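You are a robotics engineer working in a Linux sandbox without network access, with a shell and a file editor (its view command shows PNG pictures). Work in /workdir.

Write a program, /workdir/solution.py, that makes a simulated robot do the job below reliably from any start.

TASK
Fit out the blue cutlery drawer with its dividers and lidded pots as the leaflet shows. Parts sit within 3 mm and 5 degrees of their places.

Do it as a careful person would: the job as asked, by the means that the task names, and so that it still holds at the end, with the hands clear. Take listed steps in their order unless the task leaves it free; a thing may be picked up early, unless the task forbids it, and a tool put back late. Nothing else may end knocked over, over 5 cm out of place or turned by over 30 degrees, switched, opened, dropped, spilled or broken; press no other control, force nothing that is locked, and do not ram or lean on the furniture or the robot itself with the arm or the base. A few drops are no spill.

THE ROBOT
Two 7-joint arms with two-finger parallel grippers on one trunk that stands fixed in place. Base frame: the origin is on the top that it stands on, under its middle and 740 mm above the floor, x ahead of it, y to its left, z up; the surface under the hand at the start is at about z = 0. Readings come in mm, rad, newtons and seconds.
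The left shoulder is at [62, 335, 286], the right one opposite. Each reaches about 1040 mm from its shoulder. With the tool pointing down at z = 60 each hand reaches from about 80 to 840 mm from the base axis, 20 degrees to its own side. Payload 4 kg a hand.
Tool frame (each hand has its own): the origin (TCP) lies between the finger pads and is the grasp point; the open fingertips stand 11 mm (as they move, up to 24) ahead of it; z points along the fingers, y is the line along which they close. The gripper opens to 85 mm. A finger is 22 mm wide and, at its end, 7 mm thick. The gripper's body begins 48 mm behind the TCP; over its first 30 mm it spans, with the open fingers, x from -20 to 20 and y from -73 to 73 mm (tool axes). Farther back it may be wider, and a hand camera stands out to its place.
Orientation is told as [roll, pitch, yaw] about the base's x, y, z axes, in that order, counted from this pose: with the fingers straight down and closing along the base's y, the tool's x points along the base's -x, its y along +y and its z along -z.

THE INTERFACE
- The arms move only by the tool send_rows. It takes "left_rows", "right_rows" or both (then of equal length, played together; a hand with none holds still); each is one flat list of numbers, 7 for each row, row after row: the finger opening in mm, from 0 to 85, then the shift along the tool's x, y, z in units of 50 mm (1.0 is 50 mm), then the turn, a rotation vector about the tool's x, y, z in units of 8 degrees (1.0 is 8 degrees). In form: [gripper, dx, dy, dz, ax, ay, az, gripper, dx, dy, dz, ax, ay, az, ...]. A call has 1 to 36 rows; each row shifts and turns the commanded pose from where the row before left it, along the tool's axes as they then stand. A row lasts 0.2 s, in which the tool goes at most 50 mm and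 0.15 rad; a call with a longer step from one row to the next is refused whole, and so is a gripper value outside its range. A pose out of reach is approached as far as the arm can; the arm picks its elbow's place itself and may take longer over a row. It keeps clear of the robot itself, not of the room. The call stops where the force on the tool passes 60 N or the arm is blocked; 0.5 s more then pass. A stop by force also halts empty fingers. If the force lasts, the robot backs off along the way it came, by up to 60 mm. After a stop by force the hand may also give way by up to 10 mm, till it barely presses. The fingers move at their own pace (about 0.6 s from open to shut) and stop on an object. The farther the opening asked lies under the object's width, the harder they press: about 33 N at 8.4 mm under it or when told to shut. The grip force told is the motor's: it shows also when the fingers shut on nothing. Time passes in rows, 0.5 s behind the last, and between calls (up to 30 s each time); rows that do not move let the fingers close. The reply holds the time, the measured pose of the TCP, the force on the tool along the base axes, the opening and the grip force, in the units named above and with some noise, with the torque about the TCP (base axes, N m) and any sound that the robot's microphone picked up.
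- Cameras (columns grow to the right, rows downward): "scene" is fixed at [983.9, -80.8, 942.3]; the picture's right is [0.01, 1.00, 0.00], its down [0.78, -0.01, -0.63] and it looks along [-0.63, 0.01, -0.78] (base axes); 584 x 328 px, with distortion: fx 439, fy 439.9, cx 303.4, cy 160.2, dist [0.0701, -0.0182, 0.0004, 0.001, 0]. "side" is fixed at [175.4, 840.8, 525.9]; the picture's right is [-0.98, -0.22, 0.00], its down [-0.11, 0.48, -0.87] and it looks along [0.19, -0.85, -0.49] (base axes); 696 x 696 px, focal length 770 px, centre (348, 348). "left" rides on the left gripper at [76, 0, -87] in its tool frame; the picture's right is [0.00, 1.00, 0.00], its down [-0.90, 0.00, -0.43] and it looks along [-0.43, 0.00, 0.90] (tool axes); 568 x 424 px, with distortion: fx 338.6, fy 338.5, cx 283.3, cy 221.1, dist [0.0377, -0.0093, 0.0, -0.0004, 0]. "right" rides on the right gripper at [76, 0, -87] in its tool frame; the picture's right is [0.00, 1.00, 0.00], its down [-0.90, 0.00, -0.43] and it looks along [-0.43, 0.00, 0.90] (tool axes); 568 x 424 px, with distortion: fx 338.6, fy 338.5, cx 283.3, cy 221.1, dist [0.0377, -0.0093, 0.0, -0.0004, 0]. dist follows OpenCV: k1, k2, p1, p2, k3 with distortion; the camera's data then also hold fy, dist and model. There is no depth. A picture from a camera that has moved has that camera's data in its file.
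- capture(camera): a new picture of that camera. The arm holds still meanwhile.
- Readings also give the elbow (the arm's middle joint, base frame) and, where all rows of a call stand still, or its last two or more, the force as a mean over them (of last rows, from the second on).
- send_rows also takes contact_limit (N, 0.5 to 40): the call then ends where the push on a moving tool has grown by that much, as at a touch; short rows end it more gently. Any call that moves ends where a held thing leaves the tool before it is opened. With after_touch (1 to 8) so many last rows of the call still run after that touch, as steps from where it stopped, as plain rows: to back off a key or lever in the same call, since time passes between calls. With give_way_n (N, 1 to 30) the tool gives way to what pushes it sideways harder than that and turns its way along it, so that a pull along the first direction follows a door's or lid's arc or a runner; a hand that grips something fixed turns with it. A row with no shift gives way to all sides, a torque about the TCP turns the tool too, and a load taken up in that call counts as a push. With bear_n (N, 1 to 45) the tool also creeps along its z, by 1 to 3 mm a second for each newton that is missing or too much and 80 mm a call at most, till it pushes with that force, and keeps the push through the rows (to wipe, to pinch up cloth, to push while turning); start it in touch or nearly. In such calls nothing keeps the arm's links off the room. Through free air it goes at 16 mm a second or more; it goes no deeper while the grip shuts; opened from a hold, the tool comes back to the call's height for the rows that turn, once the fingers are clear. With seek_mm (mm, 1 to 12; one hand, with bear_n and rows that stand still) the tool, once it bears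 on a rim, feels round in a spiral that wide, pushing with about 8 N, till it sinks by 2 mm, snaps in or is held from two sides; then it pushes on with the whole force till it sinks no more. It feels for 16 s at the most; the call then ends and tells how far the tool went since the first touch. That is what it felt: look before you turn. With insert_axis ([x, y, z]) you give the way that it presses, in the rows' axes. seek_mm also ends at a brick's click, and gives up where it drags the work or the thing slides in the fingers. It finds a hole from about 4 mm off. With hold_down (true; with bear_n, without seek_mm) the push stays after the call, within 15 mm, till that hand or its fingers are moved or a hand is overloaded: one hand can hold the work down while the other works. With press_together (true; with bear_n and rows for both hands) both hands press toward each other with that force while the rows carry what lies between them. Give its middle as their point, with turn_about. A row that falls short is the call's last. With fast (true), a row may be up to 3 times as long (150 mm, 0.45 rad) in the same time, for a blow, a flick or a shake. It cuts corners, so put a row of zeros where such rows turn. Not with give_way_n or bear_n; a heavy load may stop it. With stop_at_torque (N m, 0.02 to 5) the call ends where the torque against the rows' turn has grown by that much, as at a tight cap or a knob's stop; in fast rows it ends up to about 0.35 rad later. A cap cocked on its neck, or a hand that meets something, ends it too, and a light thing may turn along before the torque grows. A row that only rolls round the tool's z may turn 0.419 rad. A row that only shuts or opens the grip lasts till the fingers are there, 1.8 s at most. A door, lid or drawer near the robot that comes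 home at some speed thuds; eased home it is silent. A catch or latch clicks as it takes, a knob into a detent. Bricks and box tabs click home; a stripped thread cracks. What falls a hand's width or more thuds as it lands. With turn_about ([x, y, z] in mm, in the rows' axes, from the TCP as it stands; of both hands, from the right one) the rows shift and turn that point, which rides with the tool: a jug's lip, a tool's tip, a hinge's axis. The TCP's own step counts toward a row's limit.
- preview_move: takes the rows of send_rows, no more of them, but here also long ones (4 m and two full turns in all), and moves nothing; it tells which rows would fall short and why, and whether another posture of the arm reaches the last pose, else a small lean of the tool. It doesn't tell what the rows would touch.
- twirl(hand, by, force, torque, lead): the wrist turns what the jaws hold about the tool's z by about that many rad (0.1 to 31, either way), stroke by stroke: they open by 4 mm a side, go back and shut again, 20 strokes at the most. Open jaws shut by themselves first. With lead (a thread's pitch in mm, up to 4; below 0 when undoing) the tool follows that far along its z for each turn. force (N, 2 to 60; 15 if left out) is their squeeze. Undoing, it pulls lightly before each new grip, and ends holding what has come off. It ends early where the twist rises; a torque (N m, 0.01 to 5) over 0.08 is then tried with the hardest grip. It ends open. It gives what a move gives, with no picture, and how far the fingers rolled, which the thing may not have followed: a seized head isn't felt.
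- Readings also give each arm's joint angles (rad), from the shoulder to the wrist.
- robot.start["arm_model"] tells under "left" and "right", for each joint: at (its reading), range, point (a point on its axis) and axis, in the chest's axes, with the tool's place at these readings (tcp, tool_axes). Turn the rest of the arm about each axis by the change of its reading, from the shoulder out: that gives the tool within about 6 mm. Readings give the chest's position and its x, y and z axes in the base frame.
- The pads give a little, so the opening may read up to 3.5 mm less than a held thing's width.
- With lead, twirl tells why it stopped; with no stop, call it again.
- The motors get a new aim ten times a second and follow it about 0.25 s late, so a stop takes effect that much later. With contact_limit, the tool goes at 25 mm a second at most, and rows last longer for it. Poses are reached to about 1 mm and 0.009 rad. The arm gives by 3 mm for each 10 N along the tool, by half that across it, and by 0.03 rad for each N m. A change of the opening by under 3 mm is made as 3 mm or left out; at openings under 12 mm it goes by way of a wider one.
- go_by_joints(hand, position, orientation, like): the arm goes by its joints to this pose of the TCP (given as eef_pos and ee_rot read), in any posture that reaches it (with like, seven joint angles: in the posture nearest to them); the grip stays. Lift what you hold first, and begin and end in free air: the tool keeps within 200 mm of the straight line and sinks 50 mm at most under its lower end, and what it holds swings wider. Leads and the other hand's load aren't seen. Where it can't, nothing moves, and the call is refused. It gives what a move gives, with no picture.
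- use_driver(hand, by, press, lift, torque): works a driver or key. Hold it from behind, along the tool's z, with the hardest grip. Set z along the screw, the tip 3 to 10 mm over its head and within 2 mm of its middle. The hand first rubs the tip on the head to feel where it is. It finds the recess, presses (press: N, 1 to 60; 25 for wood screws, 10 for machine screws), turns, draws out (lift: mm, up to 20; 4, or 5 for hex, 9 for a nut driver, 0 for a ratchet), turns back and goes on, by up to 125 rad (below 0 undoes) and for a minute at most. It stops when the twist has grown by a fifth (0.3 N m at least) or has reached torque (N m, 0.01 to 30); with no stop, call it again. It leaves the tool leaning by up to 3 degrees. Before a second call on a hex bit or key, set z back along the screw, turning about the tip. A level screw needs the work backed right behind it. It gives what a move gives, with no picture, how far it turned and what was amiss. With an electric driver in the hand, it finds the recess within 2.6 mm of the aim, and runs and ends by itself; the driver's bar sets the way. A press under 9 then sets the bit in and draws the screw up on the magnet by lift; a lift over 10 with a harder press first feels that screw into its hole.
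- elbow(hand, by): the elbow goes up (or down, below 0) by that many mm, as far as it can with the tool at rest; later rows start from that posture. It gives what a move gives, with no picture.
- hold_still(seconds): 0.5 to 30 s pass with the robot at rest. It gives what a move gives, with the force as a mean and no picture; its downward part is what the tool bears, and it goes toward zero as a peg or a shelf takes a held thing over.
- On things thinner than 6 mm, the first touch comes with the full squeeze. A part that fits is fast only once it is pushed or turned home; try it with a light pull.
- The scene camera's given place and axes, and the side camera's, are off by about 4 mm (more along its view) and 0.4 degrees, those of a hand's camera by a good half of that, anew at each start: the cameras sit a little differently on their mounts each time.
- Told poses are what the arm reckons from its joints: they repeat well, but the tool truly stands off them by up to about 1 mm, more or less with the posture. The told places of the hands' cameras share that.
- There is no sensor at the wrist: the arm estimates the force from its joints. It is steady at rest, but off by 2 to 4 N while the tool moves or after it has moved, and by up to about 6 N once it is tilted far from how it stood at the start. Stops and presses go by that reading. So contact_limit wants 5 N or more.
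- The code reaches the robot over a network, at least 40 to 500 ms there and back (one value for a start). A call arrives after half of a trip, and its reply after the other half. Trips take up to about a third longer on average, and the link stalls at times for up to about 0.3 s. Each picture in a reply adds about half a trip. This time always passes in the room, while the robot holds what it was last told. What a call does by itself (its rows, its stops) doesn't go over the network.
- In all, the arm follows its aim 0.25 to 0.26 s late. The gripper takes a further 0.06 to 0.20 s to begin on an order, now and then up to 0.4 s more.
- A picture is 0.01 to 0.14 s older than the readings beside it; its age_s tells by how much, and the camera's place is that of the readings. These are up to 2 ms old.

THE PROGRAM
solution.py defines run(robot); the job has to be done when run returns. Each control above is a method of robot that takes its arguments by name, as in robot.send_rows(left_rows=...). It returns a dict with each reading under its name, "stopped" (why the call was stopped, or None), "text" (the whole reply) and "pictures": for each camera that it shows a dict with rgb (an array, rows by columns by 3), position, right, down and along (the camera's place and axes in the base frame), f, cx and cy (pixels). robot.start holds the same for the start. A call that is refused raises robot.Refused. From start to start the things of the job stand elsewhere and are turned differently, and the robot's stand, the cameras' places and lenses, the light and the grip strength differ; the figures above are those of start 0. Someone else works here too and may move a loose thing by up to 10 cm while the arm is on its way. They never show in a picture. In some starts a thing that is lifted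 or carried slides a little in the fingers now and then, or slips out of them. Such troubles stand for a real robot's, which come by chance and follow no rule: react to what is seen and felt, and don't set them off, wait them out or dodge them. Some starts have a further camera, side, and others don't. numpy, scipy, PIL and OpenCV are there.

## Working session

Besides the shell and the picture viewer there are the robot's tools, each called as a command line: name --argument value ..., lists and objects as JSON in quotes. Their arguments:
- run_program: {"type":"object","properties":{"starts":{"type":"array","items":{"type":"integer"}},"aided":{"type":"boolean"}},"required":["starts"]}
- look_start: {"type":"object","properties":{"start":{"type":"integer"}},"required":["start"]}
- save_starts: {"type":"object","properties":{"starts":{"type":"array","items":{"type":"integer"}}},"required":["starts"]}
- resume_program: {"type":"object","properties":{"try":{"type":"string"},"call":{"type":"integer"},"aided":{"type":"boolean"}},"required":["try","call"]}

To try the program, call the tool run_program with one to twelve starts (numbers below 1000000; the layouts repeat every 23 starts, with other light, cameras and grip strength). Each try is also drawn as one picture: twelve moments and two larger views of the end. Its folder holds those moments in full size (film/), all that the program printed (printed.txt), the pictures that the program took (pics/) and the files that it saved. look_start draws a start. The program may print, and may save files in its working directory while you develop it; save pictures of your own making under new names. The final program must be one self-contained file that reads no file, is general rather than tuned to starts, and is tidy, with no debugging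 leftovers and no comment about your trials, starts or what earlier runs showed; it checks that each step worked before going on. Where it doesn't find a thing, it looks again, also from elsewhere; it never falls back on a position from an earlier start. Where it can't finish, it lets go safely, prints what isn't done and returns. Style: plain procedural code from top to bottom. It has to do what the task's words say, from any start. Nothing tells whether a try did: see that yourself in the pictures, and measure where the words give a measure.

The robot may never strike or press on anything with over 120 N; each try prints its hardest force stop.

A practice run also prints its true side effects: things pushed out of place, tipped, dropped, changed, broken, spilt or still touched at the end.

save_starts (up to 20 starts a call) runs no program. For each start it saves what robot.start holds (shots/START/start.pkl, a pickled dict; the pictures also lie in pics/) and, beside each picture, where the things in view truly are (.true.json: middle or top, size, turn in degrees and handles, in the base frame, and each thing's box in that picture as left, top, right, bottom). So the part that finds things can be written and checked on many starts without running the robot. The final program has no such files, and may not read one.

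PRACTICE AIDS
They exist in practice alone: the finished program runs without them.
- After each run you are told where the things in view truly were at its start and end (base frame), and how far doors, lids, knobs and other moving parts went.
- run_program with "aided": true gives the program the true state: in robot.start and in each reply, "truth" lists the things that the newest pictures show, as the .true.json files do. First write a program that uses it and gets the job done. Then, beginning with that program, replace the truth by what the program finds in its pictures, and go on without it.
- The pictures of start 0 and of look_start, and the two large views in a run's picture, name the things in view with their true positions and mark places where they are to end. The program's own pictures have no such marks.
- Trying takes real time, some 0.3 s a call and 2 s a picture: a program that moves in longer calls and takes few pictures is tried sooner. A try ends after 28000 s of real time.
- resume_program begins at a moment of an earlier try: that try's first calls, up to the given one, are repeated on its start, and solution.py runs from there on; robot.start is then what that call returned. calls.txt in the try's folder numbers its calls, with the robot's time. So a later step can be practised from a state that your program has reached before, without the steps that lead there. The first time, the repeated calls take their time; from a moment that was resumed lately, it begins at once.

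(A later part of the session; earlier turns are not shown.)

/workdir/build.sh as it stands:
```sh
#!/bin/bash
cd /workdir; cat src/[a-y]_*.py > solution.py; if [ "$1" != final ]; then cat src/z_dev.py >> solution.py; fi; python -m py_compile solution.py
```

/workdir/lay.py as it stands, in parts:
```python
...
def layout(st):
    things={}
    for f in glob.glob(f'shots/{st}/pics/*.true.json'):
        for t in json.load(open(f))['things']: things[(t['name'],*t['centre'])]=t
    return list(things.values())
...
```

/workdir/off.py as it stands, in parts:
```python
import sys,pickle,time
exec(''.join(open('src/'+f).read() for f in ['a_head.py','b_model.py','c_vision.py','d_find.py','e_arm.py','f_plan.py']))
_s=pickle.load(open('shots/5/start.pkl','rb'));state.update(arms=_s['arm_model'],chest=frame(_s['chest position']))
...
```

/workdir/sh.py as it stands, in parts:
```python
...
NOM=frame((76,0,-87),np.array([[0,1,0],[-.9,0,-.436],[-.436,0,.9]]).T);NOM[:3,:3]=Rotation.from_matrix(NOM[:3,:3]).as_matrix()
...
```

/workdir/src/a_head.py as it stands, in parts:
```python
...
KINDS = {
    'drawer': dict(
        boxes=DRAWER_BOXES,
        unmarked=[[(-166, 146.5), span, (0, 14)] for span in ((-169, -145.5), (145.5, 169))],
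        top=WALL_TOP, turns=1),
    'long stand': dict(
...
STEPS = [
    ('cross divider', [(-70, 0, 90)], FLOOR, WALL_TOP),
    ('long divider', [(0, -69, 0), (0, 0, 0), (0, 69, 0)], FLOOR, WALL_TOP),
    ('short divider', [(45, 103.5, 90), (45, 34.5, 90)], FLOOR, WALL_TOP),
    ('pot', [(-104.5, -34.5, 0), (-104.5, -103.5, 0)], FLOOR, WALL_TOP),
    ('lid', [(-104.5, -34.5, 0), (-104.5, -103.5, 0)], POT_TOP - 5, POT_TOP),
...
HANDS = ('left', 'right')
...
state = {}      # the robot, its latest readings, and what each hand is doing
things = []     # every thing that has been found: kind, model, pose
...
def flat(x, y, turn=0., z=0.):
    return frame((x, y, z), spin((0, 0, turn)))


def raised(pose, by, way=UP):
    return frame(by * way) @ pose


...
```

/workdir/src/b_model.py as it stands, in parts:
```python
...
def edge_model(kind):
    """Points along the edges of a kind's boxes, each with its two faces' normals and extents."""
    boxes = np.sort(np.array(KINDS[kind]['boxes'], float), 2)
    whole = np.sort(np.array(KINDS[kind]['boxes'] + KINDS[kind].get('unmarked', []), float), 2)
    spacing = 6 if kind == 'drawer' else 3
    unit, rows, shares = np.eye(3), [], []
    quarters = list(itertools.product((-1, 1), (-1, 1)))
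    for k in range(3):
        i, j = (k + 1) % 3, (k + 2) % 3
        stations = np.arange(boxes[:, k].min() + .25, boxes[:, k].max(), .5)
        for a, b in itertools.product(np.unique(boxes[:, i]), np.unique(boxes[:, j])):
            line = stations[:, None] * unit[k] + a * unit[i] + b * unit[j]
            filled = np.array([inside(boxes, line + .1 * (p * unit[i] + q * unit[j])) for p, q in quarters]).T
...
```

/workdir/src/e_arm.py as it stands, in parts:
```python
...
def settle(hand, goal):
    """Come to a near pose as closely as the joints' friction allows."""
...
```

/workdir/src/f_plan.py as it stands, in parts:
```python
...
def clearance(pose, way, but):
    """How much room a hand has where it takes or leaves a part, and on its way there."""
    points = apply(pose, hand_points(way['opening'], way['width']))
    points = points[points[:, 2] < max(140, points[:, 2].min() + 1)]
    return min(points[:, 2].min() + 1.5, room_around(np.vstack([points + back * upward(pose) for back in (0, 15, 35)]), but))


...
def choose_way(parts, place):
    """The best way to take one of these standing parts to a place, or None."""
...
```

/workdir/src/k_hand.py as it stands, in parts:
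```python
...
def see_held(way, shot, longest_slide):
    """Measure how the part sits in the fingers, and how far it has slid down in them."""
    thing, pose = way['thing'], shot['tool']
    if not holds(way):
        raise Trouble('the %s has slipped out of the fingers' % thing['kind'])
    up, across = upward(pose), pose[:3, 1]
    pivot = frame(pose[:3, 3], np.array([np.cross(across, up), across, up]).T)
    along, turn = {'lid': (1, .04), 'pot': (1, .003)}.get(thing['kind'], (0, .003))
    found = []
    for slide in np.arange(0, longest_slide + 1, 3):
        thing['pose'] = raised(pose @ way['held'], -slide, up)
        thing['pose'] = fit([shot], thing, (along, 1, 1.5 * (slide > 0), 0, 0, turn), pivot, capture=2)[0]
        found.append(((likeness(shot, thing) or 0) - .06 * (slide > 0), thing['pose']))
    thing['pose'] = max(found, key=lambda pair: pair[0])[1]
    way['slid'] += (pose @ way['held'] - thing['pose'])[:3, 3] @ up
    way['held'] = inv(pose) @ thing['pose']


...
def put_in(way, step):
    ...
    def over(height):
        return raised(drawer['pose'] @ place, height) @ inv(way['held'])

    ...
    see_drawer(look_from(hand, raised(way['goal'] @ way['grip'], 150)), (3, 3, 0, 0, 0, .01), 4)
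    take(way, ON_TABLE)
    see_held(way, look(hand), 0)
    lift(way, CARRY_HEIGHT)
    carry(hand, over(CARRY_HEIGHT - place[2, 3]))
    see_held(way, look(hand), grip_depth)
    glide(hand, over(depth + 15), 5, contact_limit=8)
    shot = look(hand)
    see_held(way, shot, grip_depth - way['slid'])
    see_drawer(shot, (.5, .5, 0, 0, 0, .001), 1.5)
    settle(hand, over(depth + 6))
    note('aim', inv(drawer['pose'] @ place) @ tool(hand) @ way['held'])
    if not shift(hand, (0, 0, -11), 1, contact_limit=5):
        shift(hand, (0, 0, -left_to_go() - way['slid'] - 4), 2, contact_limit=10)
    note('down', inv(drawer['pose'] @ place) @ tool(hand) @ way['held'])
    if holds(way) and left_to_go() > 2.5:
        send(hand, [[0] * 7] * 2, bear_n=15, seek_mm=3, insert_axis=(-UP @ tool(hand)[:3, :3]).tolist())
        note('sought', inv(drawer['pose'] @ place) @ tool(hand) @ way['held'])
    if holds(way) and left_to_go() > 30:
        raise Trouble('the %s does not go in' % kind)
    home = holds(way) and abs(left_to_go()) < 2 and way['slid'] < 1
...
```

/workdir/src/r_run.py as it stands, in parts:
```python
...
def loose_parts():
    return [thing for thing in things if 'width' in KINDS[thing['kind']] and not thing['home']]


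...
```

View /workdir/pics/a.png

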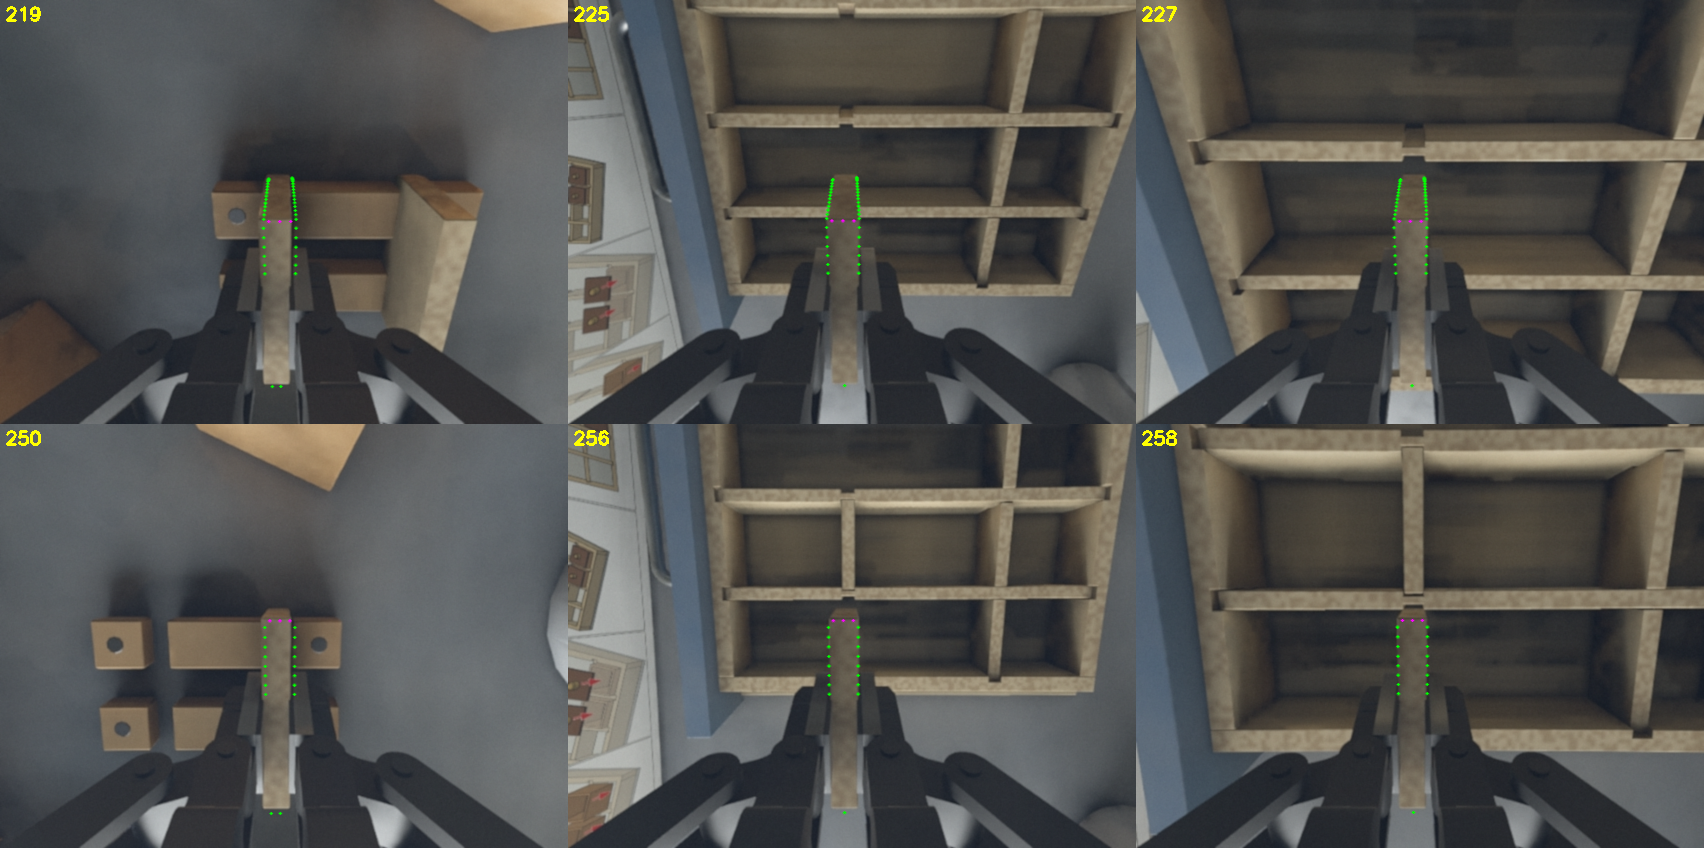

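```bash
cd /workdir; cat > ed.py <<'E'
def sub(f,a,b,n=1):
    f='/workdir/src/'+f;s=open(f).read(); assert s.count(a)>=1,(f,a); open(f,'w').write(s.replace(a,b) if n==0 else s.replace(a,b,n))
E
python - <<'E'
from ed import sub
sub('b_model.py',"spacing = 6 if kind == 'drawer' else 3","spacing = {'drawer': 6, 'short divider': 2, 'lid': 2}.get(kind, 3)")
sub('k_hand.py',"thing['pose'] = raised(pose @ way['held'], -slide, up)","thing['pose'] = raised(pose @ way['held'], way['slid'] - slide, up)")
sub('k_hand.py',"see_held(way, shot, grip_depth - way['slid'])","see_held(way, shot, grip_depth)")
sub('k_hand.py',"settle(hand, over(depth + 6))","settle(hand, over(depth + 7))")
sub('k_hand.py',"(0, 0, -11), 1,","(0, 0, -12), 1,")
E
./build.sh; cat > t9.py <<'E'
from sh import *
from lay import layout
N={'beech pot':'pot','walnut lid':'lid'}
def world(st):
    L=layout(st);c=[t for t in L if 'drawer' in t['name']][0]['centre']
    things[:]=[dict(kind='drawer',pose=flat(c[0]-25.5,c[1]),home=True)]
    for t in L:
        k=N.get(t['name'],t['name'])
        if k in KINDS:
            things.append(dict(kind=k,pose=flat(*t['centre'][:2],np.radians(t['yaw'])),home=False))
            if 'divider' in k: things.append(dict(kind='short stand' if 'short' in k else 'long stand',pose=things[-1]['pose'],home=False))
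    state['mount']={h:NOM for h in HANDS}
steps=[dict(kind=kind,place=flat(x,y,np.radians(turn),height),rim=rim) for kind,places,height,rim in STEPS for x,y,turn in places]
if __name__=='__main__':
  for st in range(23):
    world(st);out=[];t0=time.time()
    print(st,[ (t['kind'][:2],t['pose'][:2,3].tolist()) for t in things if 0],end='')
    for s in steps:
        parts=[t for t in loose_parts() if t['kind']==s['kind']]
        if not parts: out.append('?');continue
        w=choose_way(parts,things[0]['pose']@s['place'])
        if not w: out.append('NONE');w=dict(thing=parts[0],goal=things[0]['pose']@s['place'])
        else: out.append('%s%s%.0f/%.0f/%.0f'%(s['kind'][:2],w['hand'][0].upper(),np.degrees(np.arctan2(w['grip'][:2,2]@[1,1]*0+norm(w['grip'][:2,2]),-w['grip'][2,2])),w['cost'],clearance(w['thing']['pose']@w['grip'],w,w['thing'])))
        w['thing'].update(pose=w['goal'],home=s)
    print(' '.join(out),'%.1fs'%(time.time()-t0))
E
python t9.py
```

```text
0 []crL0/5/8 loL0/11/8 loL0/11/8 loL0/11/16 shR0/8/6 shL15/21/7 poR0/5/40 poR0/7/40 liR0/3/14 liR0/4/14 0.9s
1 []crL0/5/8 loL0/11/8 loL0/11/8 loL0/11/16 shR0/8/6 shL15/21/7 poR0/5/40 poR0/5/40 liR0/4/14 liR0/5/14 0.9s
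2 []crL0/5/8 loL0/11/8 loL0/11/8 loL0/11/16 shR5/13/4 shL15/21/7 poR0/4/40 poR0/5/40 liR0/5/14 liL20/23/13 1.2s
3 []crL0/5/8 loL0/11/8 loL0/12/8 loL0/13/16 shL0/13/6 shL15/20/7 poR0/4/40 poR12/18/40 liR0/5/14 liR28/32/14 0.9s
4 []crL0/5/8 loL0/11/8 loL0/11/8 loL0/11/16 shR0/8/6 shL15/21/7 poR4/10/40 poR20/24/40 liR0/4/14 liR0/5/14 0.9s
5 []crL0/5/8 loL0/11/8 loL0/11/8 loL0/11/16 shR0/8/6 shL15/21/7 poR0/7/40 poR24/28/40 liR0/5/14 liL16/23/14 0.9s
6 []crL0/5/8 loL0/11/8 loL0/11/8 loL0/12/16 shR0/8/6 shL0/12/6 poR0/4/14 poR0/5/40 liR0/5/14 liR4/8/14 1.0s
7 []crL0/5/8 loL0/11/8 loL0/12/8 loL0/13/16 shL0/13/6 shL15/20/7 poR0/5/40 poR8/14/40 liR0/4/14 liR0/5/14 0.8s
8 []crL0/5/8 loL0/11/8 loL0/12/8 loL0/13/16 shL0/13/6 shL15/20/7 poR0/4/40 poR0/4/40 liR0/6/14 liR28/31/14 0.9s
9 []crL0/5/8 loL0/11/8 loL0/11/8 loL0/11/16 shR0/8/6 shR10/19/6 poR0/4/40 poR12/17/40 liR0/5/14 liR4/9/14 1.0s
10 []crL0/5/8 loL0/11/8 loL0/11/8 loL0/11/16 shR0/8/6 shL15/21/7 poR0/4/40 poR0/6/40 liR0/6/14 liL16/24/14 0.8s
11 []crL0/5/8 loL0/11/8 loL0/11/8 loL0/11/16 shR0/8/6 shR10/19/6 poR0/5/40 poR4/13/40 liR0/4/14 liR28/30/14 1.0s
12 []crL0/5/8 loL0/11/8 loL0/12/8 loL0/13/16 shL0/13/6 shL15/20/7 poR0/3/38 poR12/17/40 liR0/5/14 liR0/12/14 0.8s
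13 []crL0/5/8 loL0/11/8 loL0/12/8 loL0/13/16 shL0/13/6 shL15/20/7 poR0/5/40 poR28/32/26 liR0/6/14 liR28/32/14 0.8s
14 []crL0/5/8 loL0/11/8 loL0/11/8 loL0/11/16 shR0/8/6 shL15/21/7 poR0/5/40 poL8/13/31 liR0/5/14 liR4/9/14 0.9s
15 []crL0/5/8 loL0/11/8 loL0/12/8 loL0/13/16 shL0/13/6 shL15/20/7 poR0/3/25 poR0/7/40 liR0/6/14 liR4/8/14 0.8s
16 []crL0/5/8 loL0/11/8 loL0/11/8 loL0/11/16 shL15/22/7 shR10/17/4 poR0/4/40 poR0/5/40 liR0/4/14 liR0/6/14 1.7s
17 []crL0/5/8 loL0/11/8 loL0/11/8 loL0/11/16 shR0/8/6 shL15/21/7 poR0/4/40 poR0/11/40 liR0/5/14 liL16/22/14 1.0s
18 []crL0/5/8 loL0/11/8 loL0/11/8 loL0/11/16 shR0/8/6 shL15/21/7 poR0/5/40 poR0/9/40 liR0/4/14 liR16/19/14 0.9s
19 []crL0/5/8 loL0/11/8 loL0/11/8 loL0/12/16 shL0/13/6 shR10/17/4 poR0/4/40 poR0/5/40 liR0/6/14 liL8/10/14 1.7s
20 []crL0/5/8 loL0/11/8 loL0/11/8 loL0/11/16 shL15/22/7 NONE poR0/4/40 poR0/4/40 liR0/5/14 liR20/25/14 1.6s
21 []crL0/5/8 loL0/11/8 loL0/12/8 loL0/13/16 shL0/13/6 NONE poR0/6/40 poL16/18/40 liR0/4/14 liR0/4/14 0.9s
22 []crL0/5/8 loL0/11/8 loL0/11/8 loL0/12/16 shR0/8/6 shL0/12/6 poR0/5/40 poL8/10/32 liR0/4/14 liR12/17/14 0.9s
```

run_program --starts '[3,7,1,5]'

```text
start 3: the program ran to its end; ended at 341 s after 327 calls; force stops 0; side effects: none; picture: runs/014_start3/film.png
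truly, at the start (base frame, mm): cross divider middle [310.0, 445.0, 23.0], turned 0.0 degrees; long divider middle [310.0, 400.0, 23.0], turned -180.0 degrees; long divider middle [310.0, 355.0, 23.0], turned -180.0 degrees; long divider middle [310.0, 310.0, 23.0], turned -180.0 degrees; short divider middle [220.0, -300.0, 23.0], turned -90.0 degrees; beech pot middle [217.0, -433.0, 32.0], turned 98.0 degrees; walnut lid middle [25.0, -229.0, 13.0], turned 37.0 degrees; short divider middle [270.0, -300.0, 23.0], turned -90.0 degrees; beech pot middle [327.0, -403.0, 32.0], turned -128.0 degrees; walnut lid middle [450.0, -234.0, 13.0], turned -56.0 degrees; cutlery drawer middle [316.0, 0.0, 40.0], turned 90.0 degrees; leaflet middle [631.0, -59.0, 133.0], turned -94.0 degrees
truly, at the end (base frame, mm): cross divider middle [220.0, 0.0, 32.0], turned -90.0 degrees; long divider middle [308.0, 400.0, 23.0], turned 180.0 degrees; long divider middle [310.0, 355.0, 23.0], turned -180.0 degrees; long divider middle [310.0, 310.0, 23.0], turned -180.0 degrees; short divider middle [220.0, -300.0, 23.0], turned -90.0 degrees; beech pot middle [217.0, -433.0, 32.0], turned 98.0 degrees; walnut lid middle [25.0, -229.0, 13.0], turned 37.0 degrees; short divider middle [270.0, -300.0, 23.0], turned -90.0 degrees; beech pot middle [327.0, -403.0, 32.0], turned -128.0 degrees; walnut lid middle [450.0, -234.0, 13.0], turned -56.0 degrees
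Mishap: the long divider could not be lifted
Mishap: the arm found no way
Mishap: the arm found no way
Mishap: the arm found no way
Mishap: the arm found no way
Mishap: the arm found no way
Mishap: the arm found no way
Mishap: the arm found no way
Mishap: the arm found no way
Mishap: the arm found no way
Mishap: the arm found no way
Mishap: the arm found no way
Mishap: the arm found no way
Mishap: the arm found no way
Mishap: the arm found no way
Mishap: the arm found no way
Mishap: the arm found no way
Mishap: the arm found no way
Mishap: the arm found no way
Mishap: the arm found no way
Mishap: the arm found no way
Mishap: the arm found no way
Mishap: the arm found no way
Mishap: the arm found no way
Mishap: the arm found no way
Mishap: the arm found no way
Mishap: the arm found no way
Mishap: the arm found no way
Mishap: the arm found no way
Mishap: the arm found no way
Mishap: the arm found no way
Mishap: the arm found no way
Mishap: the arm found no way
Mishap: the arm found no way
Mishap: the arm found no way
Mishap: the arm found no way
Mishap: the arm found no way
Mishap: the arm found no way
Mishap: the arm found no way

start 7: the program ran to its end; ended at 681 s after 450 calls; force stops 0; side effects: none; picture: runs/014_start7/film.png
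truly, at the start (base frame, mm): cross divider middle [310.0, 445.0, 23.0], turned 0.0 degrees; long divider middle [310.0, 400.0, 23.0], turned 180.0 degrees; long divider middle [310.0, 355.0, 23.0], turned 180.0 degrees; long divider middle [310.0, 310.0, 23.0], turned 180.0 degrees; short divider middle [220.0, -300.0, 23.0], turned -90.0 degrees; beech pot middle [246.0, -385.0, 32.0], turned -105.0 degrees; walnut lid middle [368.0, -557.0, 13.0], turned -59.0 degrees; short divider middle [270.0, -300.0, 23.0], turned -90.0 degrees; beech pot middle [485.0, -363.0, 32.0], turned -132.0 degrees; walnut lid middle [390.0, -360.0, 13.0], turned -165.0 degrees; leaflet middle [611.0, 33.0, 133.0], turned -92.0 degrees; cutlery drawer middle [316.0, 0.0, 40.0], turned 90.0 degrees
truly, at the end (base frame, mm): cross divider middle [220.0, 0.0, 32.0], turned -90.0 degrees; long divider middle [290.0, -69.0, 32.0], turned 180.0 degrees; long divider middle [291.0, 69.0, 32.0], turned 180.0 degrees; long divider middle [291.0, 0.0, 32.0], turned 180.0 degrees; short divider middle [336.0, 34.0, 32.0], turned -90.0 degrees; beech pot middle [186.0, -104.0, 41.0], turned 0.0 degrees; walnut lid middle [186.0, -103.0, 80.0], turned 0.0 degrees; short divider middle [335.0, 103.0, 32.0], turned -90.0 degrees; beech pot middle [185.0, -34.0, 41.0], turned 0.0 degrees; walnut lid middle [185.0, -34.0, 80.0], turned -90.0 degrees

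start 1: the program ran to its end; ended at 528 s after 281 calls; force stops 0; side effects: none; picture: runs/014_start1/film.png
truly, at the start (base frame, mm): cross divider middle [360.0, 395.0, 23.0], turned 0.0 degrees; long divider middle [360.0, 350.0, 23.0], turned 180.0 degrees; long divider middle [360.0, 305.0, 23.0], turned 180.0 degrees; long divider middle [360.0, 260.0, 23.0], turned 180.0 degrees; short divider middle [270.0, -350.0, 23.0], turned -90.0 degrees; beech pot middle [495.0, -323.0, 32.0], turned -126.0 degrees; walnut lid middle [320.0, -469.0, 13.0], turned 56.0 degrees; short divider middle [320.0, -350.0, 23.0], turned -90.0 degrees; beech pot middle [483.0, -423.0, 32.0], turned 120.0 degrees; walnut lid middle [512.0, -590.0, 13.0], turned 28.0 degrees; leaflet middle [677.0, -5.0, 133.0], turned -86.0 degrees; cutlery drawer middle [366.0, -50.0, 40.0], turned 90.0 degrees
truly, at the end (base frame, mm): cross divider middle [270.0, -50.0, 32.0], turned -90.0 degrees; long divider middle [340.0, 19.0, 32.0], turned 180.0 degrees; long divider middle [340.0, -50.0, 32.0], turned 180.0 degrees; long divider middle [339.0, -120.0, 32.0], turned 180.0 degrees; short divider middle [270.0, -350.0, 23.0], turned -90.0 degrees; beech pot middle [495.0, -323.0, 32.0], turned -126.0 degrees; walnut lid middle [320.0, -469.0, 13.0], turned 56.0 degrees; short divider middle [385.0, 54.0, 32.0], turned 90.0 degrees; beech pot middle [483.0, -423.0, 32.0], turned 120.0 degrees; walnut lid middle [512.0, -590.0, 13.0], turned 28.0 degrees; cutlery drawer middle [366.0, -50.0, 40.0], turned 90.0 degrees; leaflet middle [677.0, -5.0, 133.0], turned -86.0 degrees
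Mishap: the short divider is not down in its place
CRASH RuntimeError('lost') 281

start 5: the program ran to its end; ended at 800 s after 448 calls; force stops 0; side effects: none; picture: runs/014_start5/film.png
truly, at the start (base frame, mm): cross divider middle [360.0, 395.0, 23.0], turned 0.0 degrees; long divider middle [360.0, 350.0, 23.0], turned -180.0 degrees; long divider middle [360.0, 305.0, 23.0], turned -180.0 degrees; long divider middle [360.0, 260.0, 23.0], turned -180.0 degrees; short divider middle [270.0, -350.0, 23.0], turned -90.0 degrees; beech pot middle [136.0, -432.0, 32.0], turned 11.0 degrees; walnut lid middle [481.0, -472.0, 13.0], turned 25.0 degrees; short divider middle [320.0, -350.0, 23.0], turned -90.0 degrees; beech pot middle [493.0, -606.0, 32.0], turned 34.0 degrees; walnut lid middle [169.0, -313.0, 13.0], turned -15.0 degrees; cutlery drawer middle [366.0, -50.0, 40.0], turned 90.0 degrees; leaflet middle [688.0, -126.0, 133.0], turned -86.0 degrees
truly, at the end (base frame, mm): cross divider middle [270.0, -50.0, 32.0], turned -90.0 degrees; long divider middle [341.0, 19.0, 32.0], turned -180.0 degrees; long divider middle [341.0, -50.0, 32.0], turned 180.0 degrees; long divider middle [340.0, -119.0, 32.0], turned 180.0 degrees; short divider middle [385.0, -16.0, 32.0], turned -90.0 degrees; beech pot middle [237.0, -154.0, 41.0], turned -180.0 degrees; walnut lid middle [236.0, -83.0, 80.0], turned 89.0 degrees; short divider middle [385.0, 54.0, 32.0], turned 90.0 degrees; beech pot middle [235.0, -83.0, 41.0], turned 180.0 degrees; walnut lid middle [238.0, -154.0, 80.0], turned -90.0 degrees; cross screwdriver middle [161.0, 920.0, 101.0], turned 0.0 degrees
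```

```bash
cd /workdir; grep -n -m3 -A6 -B3 "EXC" runs/014_start3/log.txt | cut -c1-420 | head -30; echo; grep -h "## aim\|## down\|## sought\|## press\|## final\|seek_mm\|==== take" runs/014_start1/log.txt | cut -c1-420; grep -B12 TROUBLE runs/014_start1/log.txt | cut -c1-200
```

```text
158-138 238.5 l go_b 0  [370.4, 435.7, 320.8] [0.0, -0.171, -2.622] F [-0.4, -0.2, 1.4] 84.8  
159-139 239.2 l send 1  [370.2, 435.4, 320.9] [0.0, -0.171, -2.623] F [-0.4, -0.3, 1.4] 84.8  
160-140 look left
161:141 go_by_joints EXC Refused('it found no way there; nothing moved')
162-!!!! TROUBLE the arm found no way call 141
163-==== locate long divider [309.1 400.2  25. ] call 141
164-142 240.4 l send 1  [370.3, 435.4, 320.8] [0.0, -0.171, -2.623] F [-0.4, -0.3, 1.4] 84.8  
165-143 241.2 l go_b 0  [370.3, 435.4, 320.8] [0.0, -0.171, -2.623] F [-0.4, -0.3, 1.3] 84.8  
166-144 241.9 l send 1  [370.3, 435.4, 320.8] [0.0, -0.171, -2.623] F [-0.4, -0.2, 1.4] 84.8  
167-145 look left
168:146 go_by_joints EXC Refused('it found no way there; nothing moved')
169-!!!! TROUBLE the arm found no way call 146
170-==== locate long divider [309.1 400.2  25. ] call 146
171-147 243.1 l send 1  [370.3, 435.4, 320.8] [0.0, -0.171, -2.623] F [-0.4, -0.2, 1.4] 84.8  
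172-148 243.8 l go_b 0  [370.3, 435.4, 320.8] [0.0, -0.171, -2.623] F [-0.4, -0.3, 1.5] 84.8  
173-149 244.6 l send 1  [370.3, 435.4, 320.8] [0.0, -0.171, -2.623] F [-0.5, -0.2, 1.5] 84.8  
174-150 look left
175:151 go_by_joints EXC Refused('it found no way there; nothing moved')
176-!!!! TROUBLE the arm found no way call 151
177-==== locate long divider [309.1 400.2  25. ] call 151
178-152 245.7 l send 1  [370.3, 435.4, 320.8] [0.0, -0.171, -2.623] F [-0.4, -0.3, 1.4] 84.8  
179-153 246.5 l go_b 0  [370.3, 435.4, 320.8] [0.0, -0.171, -2.623] F [-0.4, -0.3, 1.4] 84.8  
180-154 247.3 l send 1  [370.3, 435.4, 320.8] [0.0, -0.171, -2.623] F [-0.4, -0.2, 1.4] 84.8  
181-155 look left

==== take cross divider [360.61 394.04 -0.79 | -2.2 0.1 -1.3] left tool [360.61 394.13  38.49] z [-0. -0. -1.] width 9 call 78
  ## aim [-0.02 -0.16 56.07 | 2.0 0.1 4.4]
  ## down [-0.02 0.34 -0.13 | 2.0 0.1 4.4]
  ## final [0.07 -0.06 0.00 | 0.0 0.0 -0.0]
==== take long divider [360.26 259.39 0.04 | -3.2 -1.7 -2.4] left tool [360.2  259.51  39.32] z [ 0. -0. -1.] width 9 call 117
  ## aim [0.08 -1.12 55.93 | 0.0 -0.0 -2.0]
  ## down [0.31 0.18 0.53 | 0.0 -6.0 -3.0]
  ## final [-0.03 0.41 0.00 | 0.0 0.0 0.0]
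==== take long divider [360.46 303.96 -0.30 | -3.7 -0.6 -1.3] left tool [360.44 304.1   38.98] z [ 0. -0. -1.] width 9 call 155
  ## aim [-0.69 -0.19 56.90 | -2.0 1.9 -5.5]
  ## down [-0.21 -0.29 0.50 | -2.0 -0.1 -3.5]
  ## final [-0.05 -0.25 0.00 | 0.0 0.0 -0.0]
==== take long divider [360.52 349.22 -0.49 | 2.5 0.6 -1.0] left tool [360.54 349.13  38.79] z [-0.  0. -1.] width 9 call 193
  ## aim [-0.06 0.02 56.30 | -2.0 1.5 -1.0]
  ## down [-0.26 -0.58 0.50 | -2.0 1.5 -1.0]
  ## final [-0.05 -0.32 0.00 | 0.0 0.0 -0.0]
==== take short divider [320.37 -350.46 -0.21 | -0.2 0.2 1566.6] right tool [ 320.37 -350.45   43.07] z [-0. -0. -1.] width 9 call 229
  ## aim [0.20 -0.21 55.82 | -3.0 2.4 -2.3]
  ## down [-0.10 0.08 -0.38 | -1.0 2.4 -2.3]
  ## press [0.09 0.11 -0.81 | -0.0 -0.0 -0.0]
258 472.6 r go_b 0  [385.0, 52.6, 107.8] [-0.003, 0.004, -1.572] F [-0.5, -0.6, -0.1] 8.7  
  ## aim [0.20 -0.21 55.82 | -3.0 2.4 -2.3]
259 475.8 r send 12 {'contact_limit': 5} [385.2, 53.1, 96.3] [-0.001, 0.004, -1.572] F [0.3, -0.8, 0.4] 8.7  
260 481.8 r send 25 {'contact_limit': 10} [385.2, 52.9, 51.6] [-0.001, 0.004, -1.572] F [-0.4, -0.7, 0.1] 8.7 STOP stopped in row 25 (right hand): the force on the tool changed by as much as was asked
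  ## down [-0.10 0.08 -0.38 | -1.0 2.4 -2.3]
261 483.2 r send 1  [385.3, 52.9, 51.5] [-0.001, 0.004, -1.572] F [-0.2, -0.6, -0.1] 30.0  
262 485.1 r send 5  [384.8, 52.9, 160.9] [-0.001, 0.004, -1.572] F [1.4, -1.3, -0.4] 30.0  
263 486.5 r send 1  [385.1, 53.2, 161.1] [-0.001, 0.004, -1.572] F [1.1, -1.1, 0.3] 0.0  
264 487.8 r send 2  [384.6, 54.4, 132.3] [-0.003, 0.002, -1.572] F [0.6, -0.3, -0.5] 0.0  
265 494.9 r send 31 {'contact_limit': 10} [384.6, 54.2, 77.8] [-0.001, 0.004, -1.572] F [-2.2, -2.6, 7.9] 0.0  
  ## press [0.09 0.11 -0.81 | -0.0 -0.0 -0.0]
266 496.6 r send 4  [384.6, 54.1, 173.0] [-0.001, 0.004, -1.572] F [0.4, -1.1, -0.1] 0.0  
!!!! TROUBLE the short divider is not down in its place call 266
```

```bash
cd /workdir; for s in 5 7; do awk '/==== take pot/{k=1} k' runs/014_start$s/log.txt | grep "##\|====\|seek" | cut -c1-150; done | head -90; grep -h "## sought\|## press\|seek_mm" runs/014_start{5,7}/log.txt | cut -c1-500
```

```text
==== take pot [493.71 -605.34 -0.21 | -3.4 1.0 584.0] right tool [ 493.7  -605.09   71.46] z [ 0. -0. -1.] width 57 call 306
  ## confirm 0.81 [-0.28 0.19 -0.02 | 1.3 1.1 19.1]
  ## confirm 0.64 [-0.32 0.74 -0.71 | -2.9 1.1 -7.7]
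  ## held 0.62 slid -0.0 [0.12 0.05 -0.48 | 0.4 0.0 -4.5]
  ## held 0.69 slid -0.0 [0.11 -0.10 -0.48 | 0.4 0.0 -7.2]
  ## held 0.70 slid 0.0 [0.11 -0.11 -0.48 | 0.4 0.0 -8.3]
  ## drawer -1.00 [0.24 0.10 0.00 | 0.0 0.0 0.2]
  ## aim [0.53 -0.24 56.65 | 0.4 -2.0 3.3]
  ## down [0.04 -0.33 -0.15 | -3.6 2.0 -4.7]
  ## drawer 0.89 [0.26 -0.34 0.00 | 0.0 0.0 -2.1]
  ## confirm 0.82 [0.28 -1.71 0.00 | 0.0 0.0 -2.1]
  ## final [0.28 -1.71 0.00 | 0.0 0.0 -2.1]
  ## drawer 0.87 [-0.66 -0.39 0.00 | 0.0 0.0 0.6]
==== take pot [136.72 -431.74 -0.01 | -1.6 1.2 192.0] right tool [ 137.78 -436.67   74.45] z [-0.08  0.4  -0.91] width 57 call 345
  ## confirm 0.81 [-0.35 1.23 -0.41 | -3.7 -0.4 -2.6]
  ## confirm 0.75 [0.01 0.26 -0.60 | -3.5 -0.8 -0.4]
  ## held 0.79 slid 0.0 [0.09 -0.72 0.44 | -4.8 0.0 -5.8]
  ## held 0.82 slid 0.0 [0.10 -0.85 0.44 | -4.8 0.0 -4.7]
  ## held 0.82 slid 0.0 [0.11 -0.84 0.44 | -4.8 0.0 -5.2]
  ## drawer 0.79 [0.41 0.04 0.00 | 0.0 0.0 0.2]
  ## aim [-0.11 0.69 56.94 | 4.3 4.6 -1.4]
  ## down [-0.72 0.59 -0.38 | 0.4 1.9 1.4]
  ## drawer 0.77 [-0.21 0.39 0.00 | 0.0 0.0 1.5]
  ## confirm 0.87 [-0.66 -0.59 0.00 | 0.0 0.0 3.3]
  ## final [-0.66 -0.59 0.00 | 0.0 0.0 3.3]
  ## drawer 0.83 [0.38 0.07 0.00 | 0.0 0.0 -1.8]
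==== take lid [480.77 -472.42 -0.23 | 0.3 -0.1 437.0] right tool [ 480.77 -472.43   36.54] z [ 0.  0. -1.] width 16 call 381
  ## confirm 0.84 [0.16 0.04 -0.07 | 0.4 0.2 4.0]
  ## confirm 0.84 [-1.00 0.76 -0.48 | -2.9 -2.9 -7.3]
  ## held 0.81 slid -0.0 [-0.82 0.72 -0.31 | -1.2 -1.2 4.3]
  ## held 0.90 slid -0.0 [-0.75 0.62 -0.31 | -1.2 -1.2 -7.2]
  ## held 0.87 slid 0.0 [-0.82 0.48 -0.31 | -1.2 -1.2 -2.6]
  ## drawer 0.77 [-0.06 -0.74 0.00 | 0.0 0.0 0.5]
  ## aim [0.28 0.01 11.73 | 3.1 -4.0 -7.5]
  ## down [0.28 -0.04 -0.78 | 1.7 -4.0 -5.5]
  ## drawer 0.89 [-0.19 0.69 0.00 | 0.0 0.0 1.6]
  ## confirm 0.90 [0.58 -0.62 0.00 | 0.0 0.0 -8.6]
  ## final [0.58 -0.62 0.00 | 0.0 0.0 -8.6]
  ## drawer 0.82 [0.22 -0.29 0.00 | 0.0 0.0 -3.3]
==== take lid [169.40 -312.53 -0.34 | -0.8 -1.0 1317.2] left tool [ 173.46 -310.12   38.52] z [-0.24 -0.14 -0.96] width 16 call 417
  ## confirm 0.74 [-0.54 0.33 -0.04 | -0.1 -0.1 -3.7]
  ## confirm 0.98 [-1.08 1.17 -0.45 | -3.8 -4.5 -0.9]
  ## held 0.98 slid -0.0 [-0.19 -0.04 -0.86 | -3.4 -3.4 -1.5]
  ## held 0.91 slid -0.0 [0.04 0.08 -0.86 | -3.4 -3.4 1.3]
  ## held 0.90 slid -0.0 [0.07 -0.15 -0.86 | -3.4 -3.4 -1.1]
  ## drawer 0.84 [-0.05 0.75 0.00 | 0.0 0.0 -0.2]
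  ## aim [0.22 0.06 12.31 | 4.8 -4.7 7.2]
  ## down [0.32 -0.80 -1.00 | 0.6 -2.1 5.6]
  ## drawer 0.75 [0.27 -0.03 0.00 | 0.0 0.0 1.0]
  ## confirm 0.97 [1.33 -1.34 0.00 | 0.0 0.0 4.9]
  ## final [1.33 -1.34 0.00 | 0.0 0.0 4.9]
==== take pot [485.46 -363.77 -0.39 | -3.7 -0.5 827.1] right tool [ 485.33 -363.55   71.28] z [ 0. -0. -1.] width 57 call 308
  ## confirm 0.93 [-0.19 0.96 -0.13 | -1.6 4.2 9.3]
  ## confirm 0.55 [-0.07 0.68 -0.27 | -1.4 -1.8 -5.0]
  ## held 0.57 slid -0.0 [0.51 0.13 -0.13 | -2.4 0.0 -3.5]
  ## held 0.75 slid 1.1 [0.34 0.09 -1.19 | -2.4 0.0 -3.3]
  ## held 0.74 slid 1.0 [0.33 0.09 -1.17 | -2.4 0.0 -3.7]
  ## drawer 0.75 [-0.00 -0.51 0.00 | 0.0 0.0 -0.0]
  ## aim [-0.12 -0.15 56.06 | -0.4 0.0 -2.9]
  ## down [0.24 0.05 -0.75 | -0.4 2.0 -2.9]
  ## press [0.58 0.20 -0.79 | 2.0 0.0 0.0]
  ## drawer 0.87 [-0.11 0.59 0.00 | 0.0 0.0 0.1]
  ## confirm 0.86 [0.09 -0.18 0.00 | 0.0 0.0 -2.0]
  ## final [0.09 -0.18 0.00 | 0.0 0.0 -2.0]
  ## drawer 0.78 [0.25 0.10 0.00 | 0.0 0.0 -0.3]
==== take pot [246.22 -385.79 -0.38 | -3.7 3.5 1304.7] right tool [ 247.96 -385.91   72.63] z [-0.13  0.03 -0.99] width 57 call 346
  ## confirm 0.91 [0.45 1.16 -0.44 | 1.8 2.1 2.7]
  ## confirm 0.83 [-0.14 0.86 -0.60 | 3.3 -2.9 -1.7]
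  ## held 0.83 slid -0.0 [0.54 0.70 -0.70 | 10.0 0.0 -2.1]
  ## held 0.81 slid -0.0 [0.35 0.46 -0.70 | 10.0 0.0 -2.9]
  ## held 0.82 slid -0.0 [0.38 0.47 -0.70 | 10.0 0.0 -3.8]
  ## drawer 0.83 [0.02 -0.55 0.00 | 0.0 0.0 -0.5]
  ## aim [0.01 0.48 55.97 | -0.6 -1.0 1.6]
  ## down [0.31 0.98 -0.43 | -0.6 -1.0 1.6]
  ## drawer 0.90 [-0.26 0.44 0.00 | 0.0 0.0 0.1]
  ## confirm 0.87 [-0.10 0.35 0.00 | 0.0 0.0 2.7]
  ## final [-0.10 0.35 0.00 | 0.0 0.0 2.7]
  ## drawer 0.83 [0.03 0.14 0.00 | 0.0 0.0 0.5]
==== take lid [391.25 -360.81 -0.23 | -0.1 0.1 254.5] right tool [ 391.25 -360.8    36.53] z [-0. -0. -1.] width 16 call 381
  ## confirm 0.83 [-0.91 0.25 -0.05 | -0.3 -0.3 4.2]
  ## confirm 0.80 [-0.66 0.49 -0.39 | -0.9 -3.8 -4.8]
  ## held 0.87 slid 0.0 [-0.36 0.21 -0.90 | -0.1 -0.2 -6.5]
  ## held 0.92 slid 0.0 [-0.27 -0.06 -0.90 | -0.1 -0.2 -2.6]
  ## held 0.80 slid -2.6 [0.40 -0.96 1.73 | -0.1 -0.2 -3.7]
  ## drawer 0.79 [0.02 -0.16 0.00 | 0.0 0.0 0.3]
  ## aim [-0.11 -0.34 11.96 | -0.1 -0.2 2.5]
  ## down [0.39 -0.34 1.66 | -0.1 -0.2 2.5]
  ## drawer 0.85 [-0.13 0.22 0.00 | 0.0 0.0 0.0]
  ## confirm 0.75 [0.68 0.33 0.00 | 0.0 0.0 -0.9]
  ## final [0.68 0.33 0.00 | 0.0 0.0 -0.9]
  ## press [0.72 -0.82 -0.41 | -0.0 0.0 0.0]
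  ## press [0.10 0.21 -0.71 | 0.0 0.0 0.0]
  ## press [0.92 -0.58 -0.25 | 0.0 -2.0 0.0]
  ## press [0.58 0.20 -0.79 | 2.0 0.0 0.0]
```

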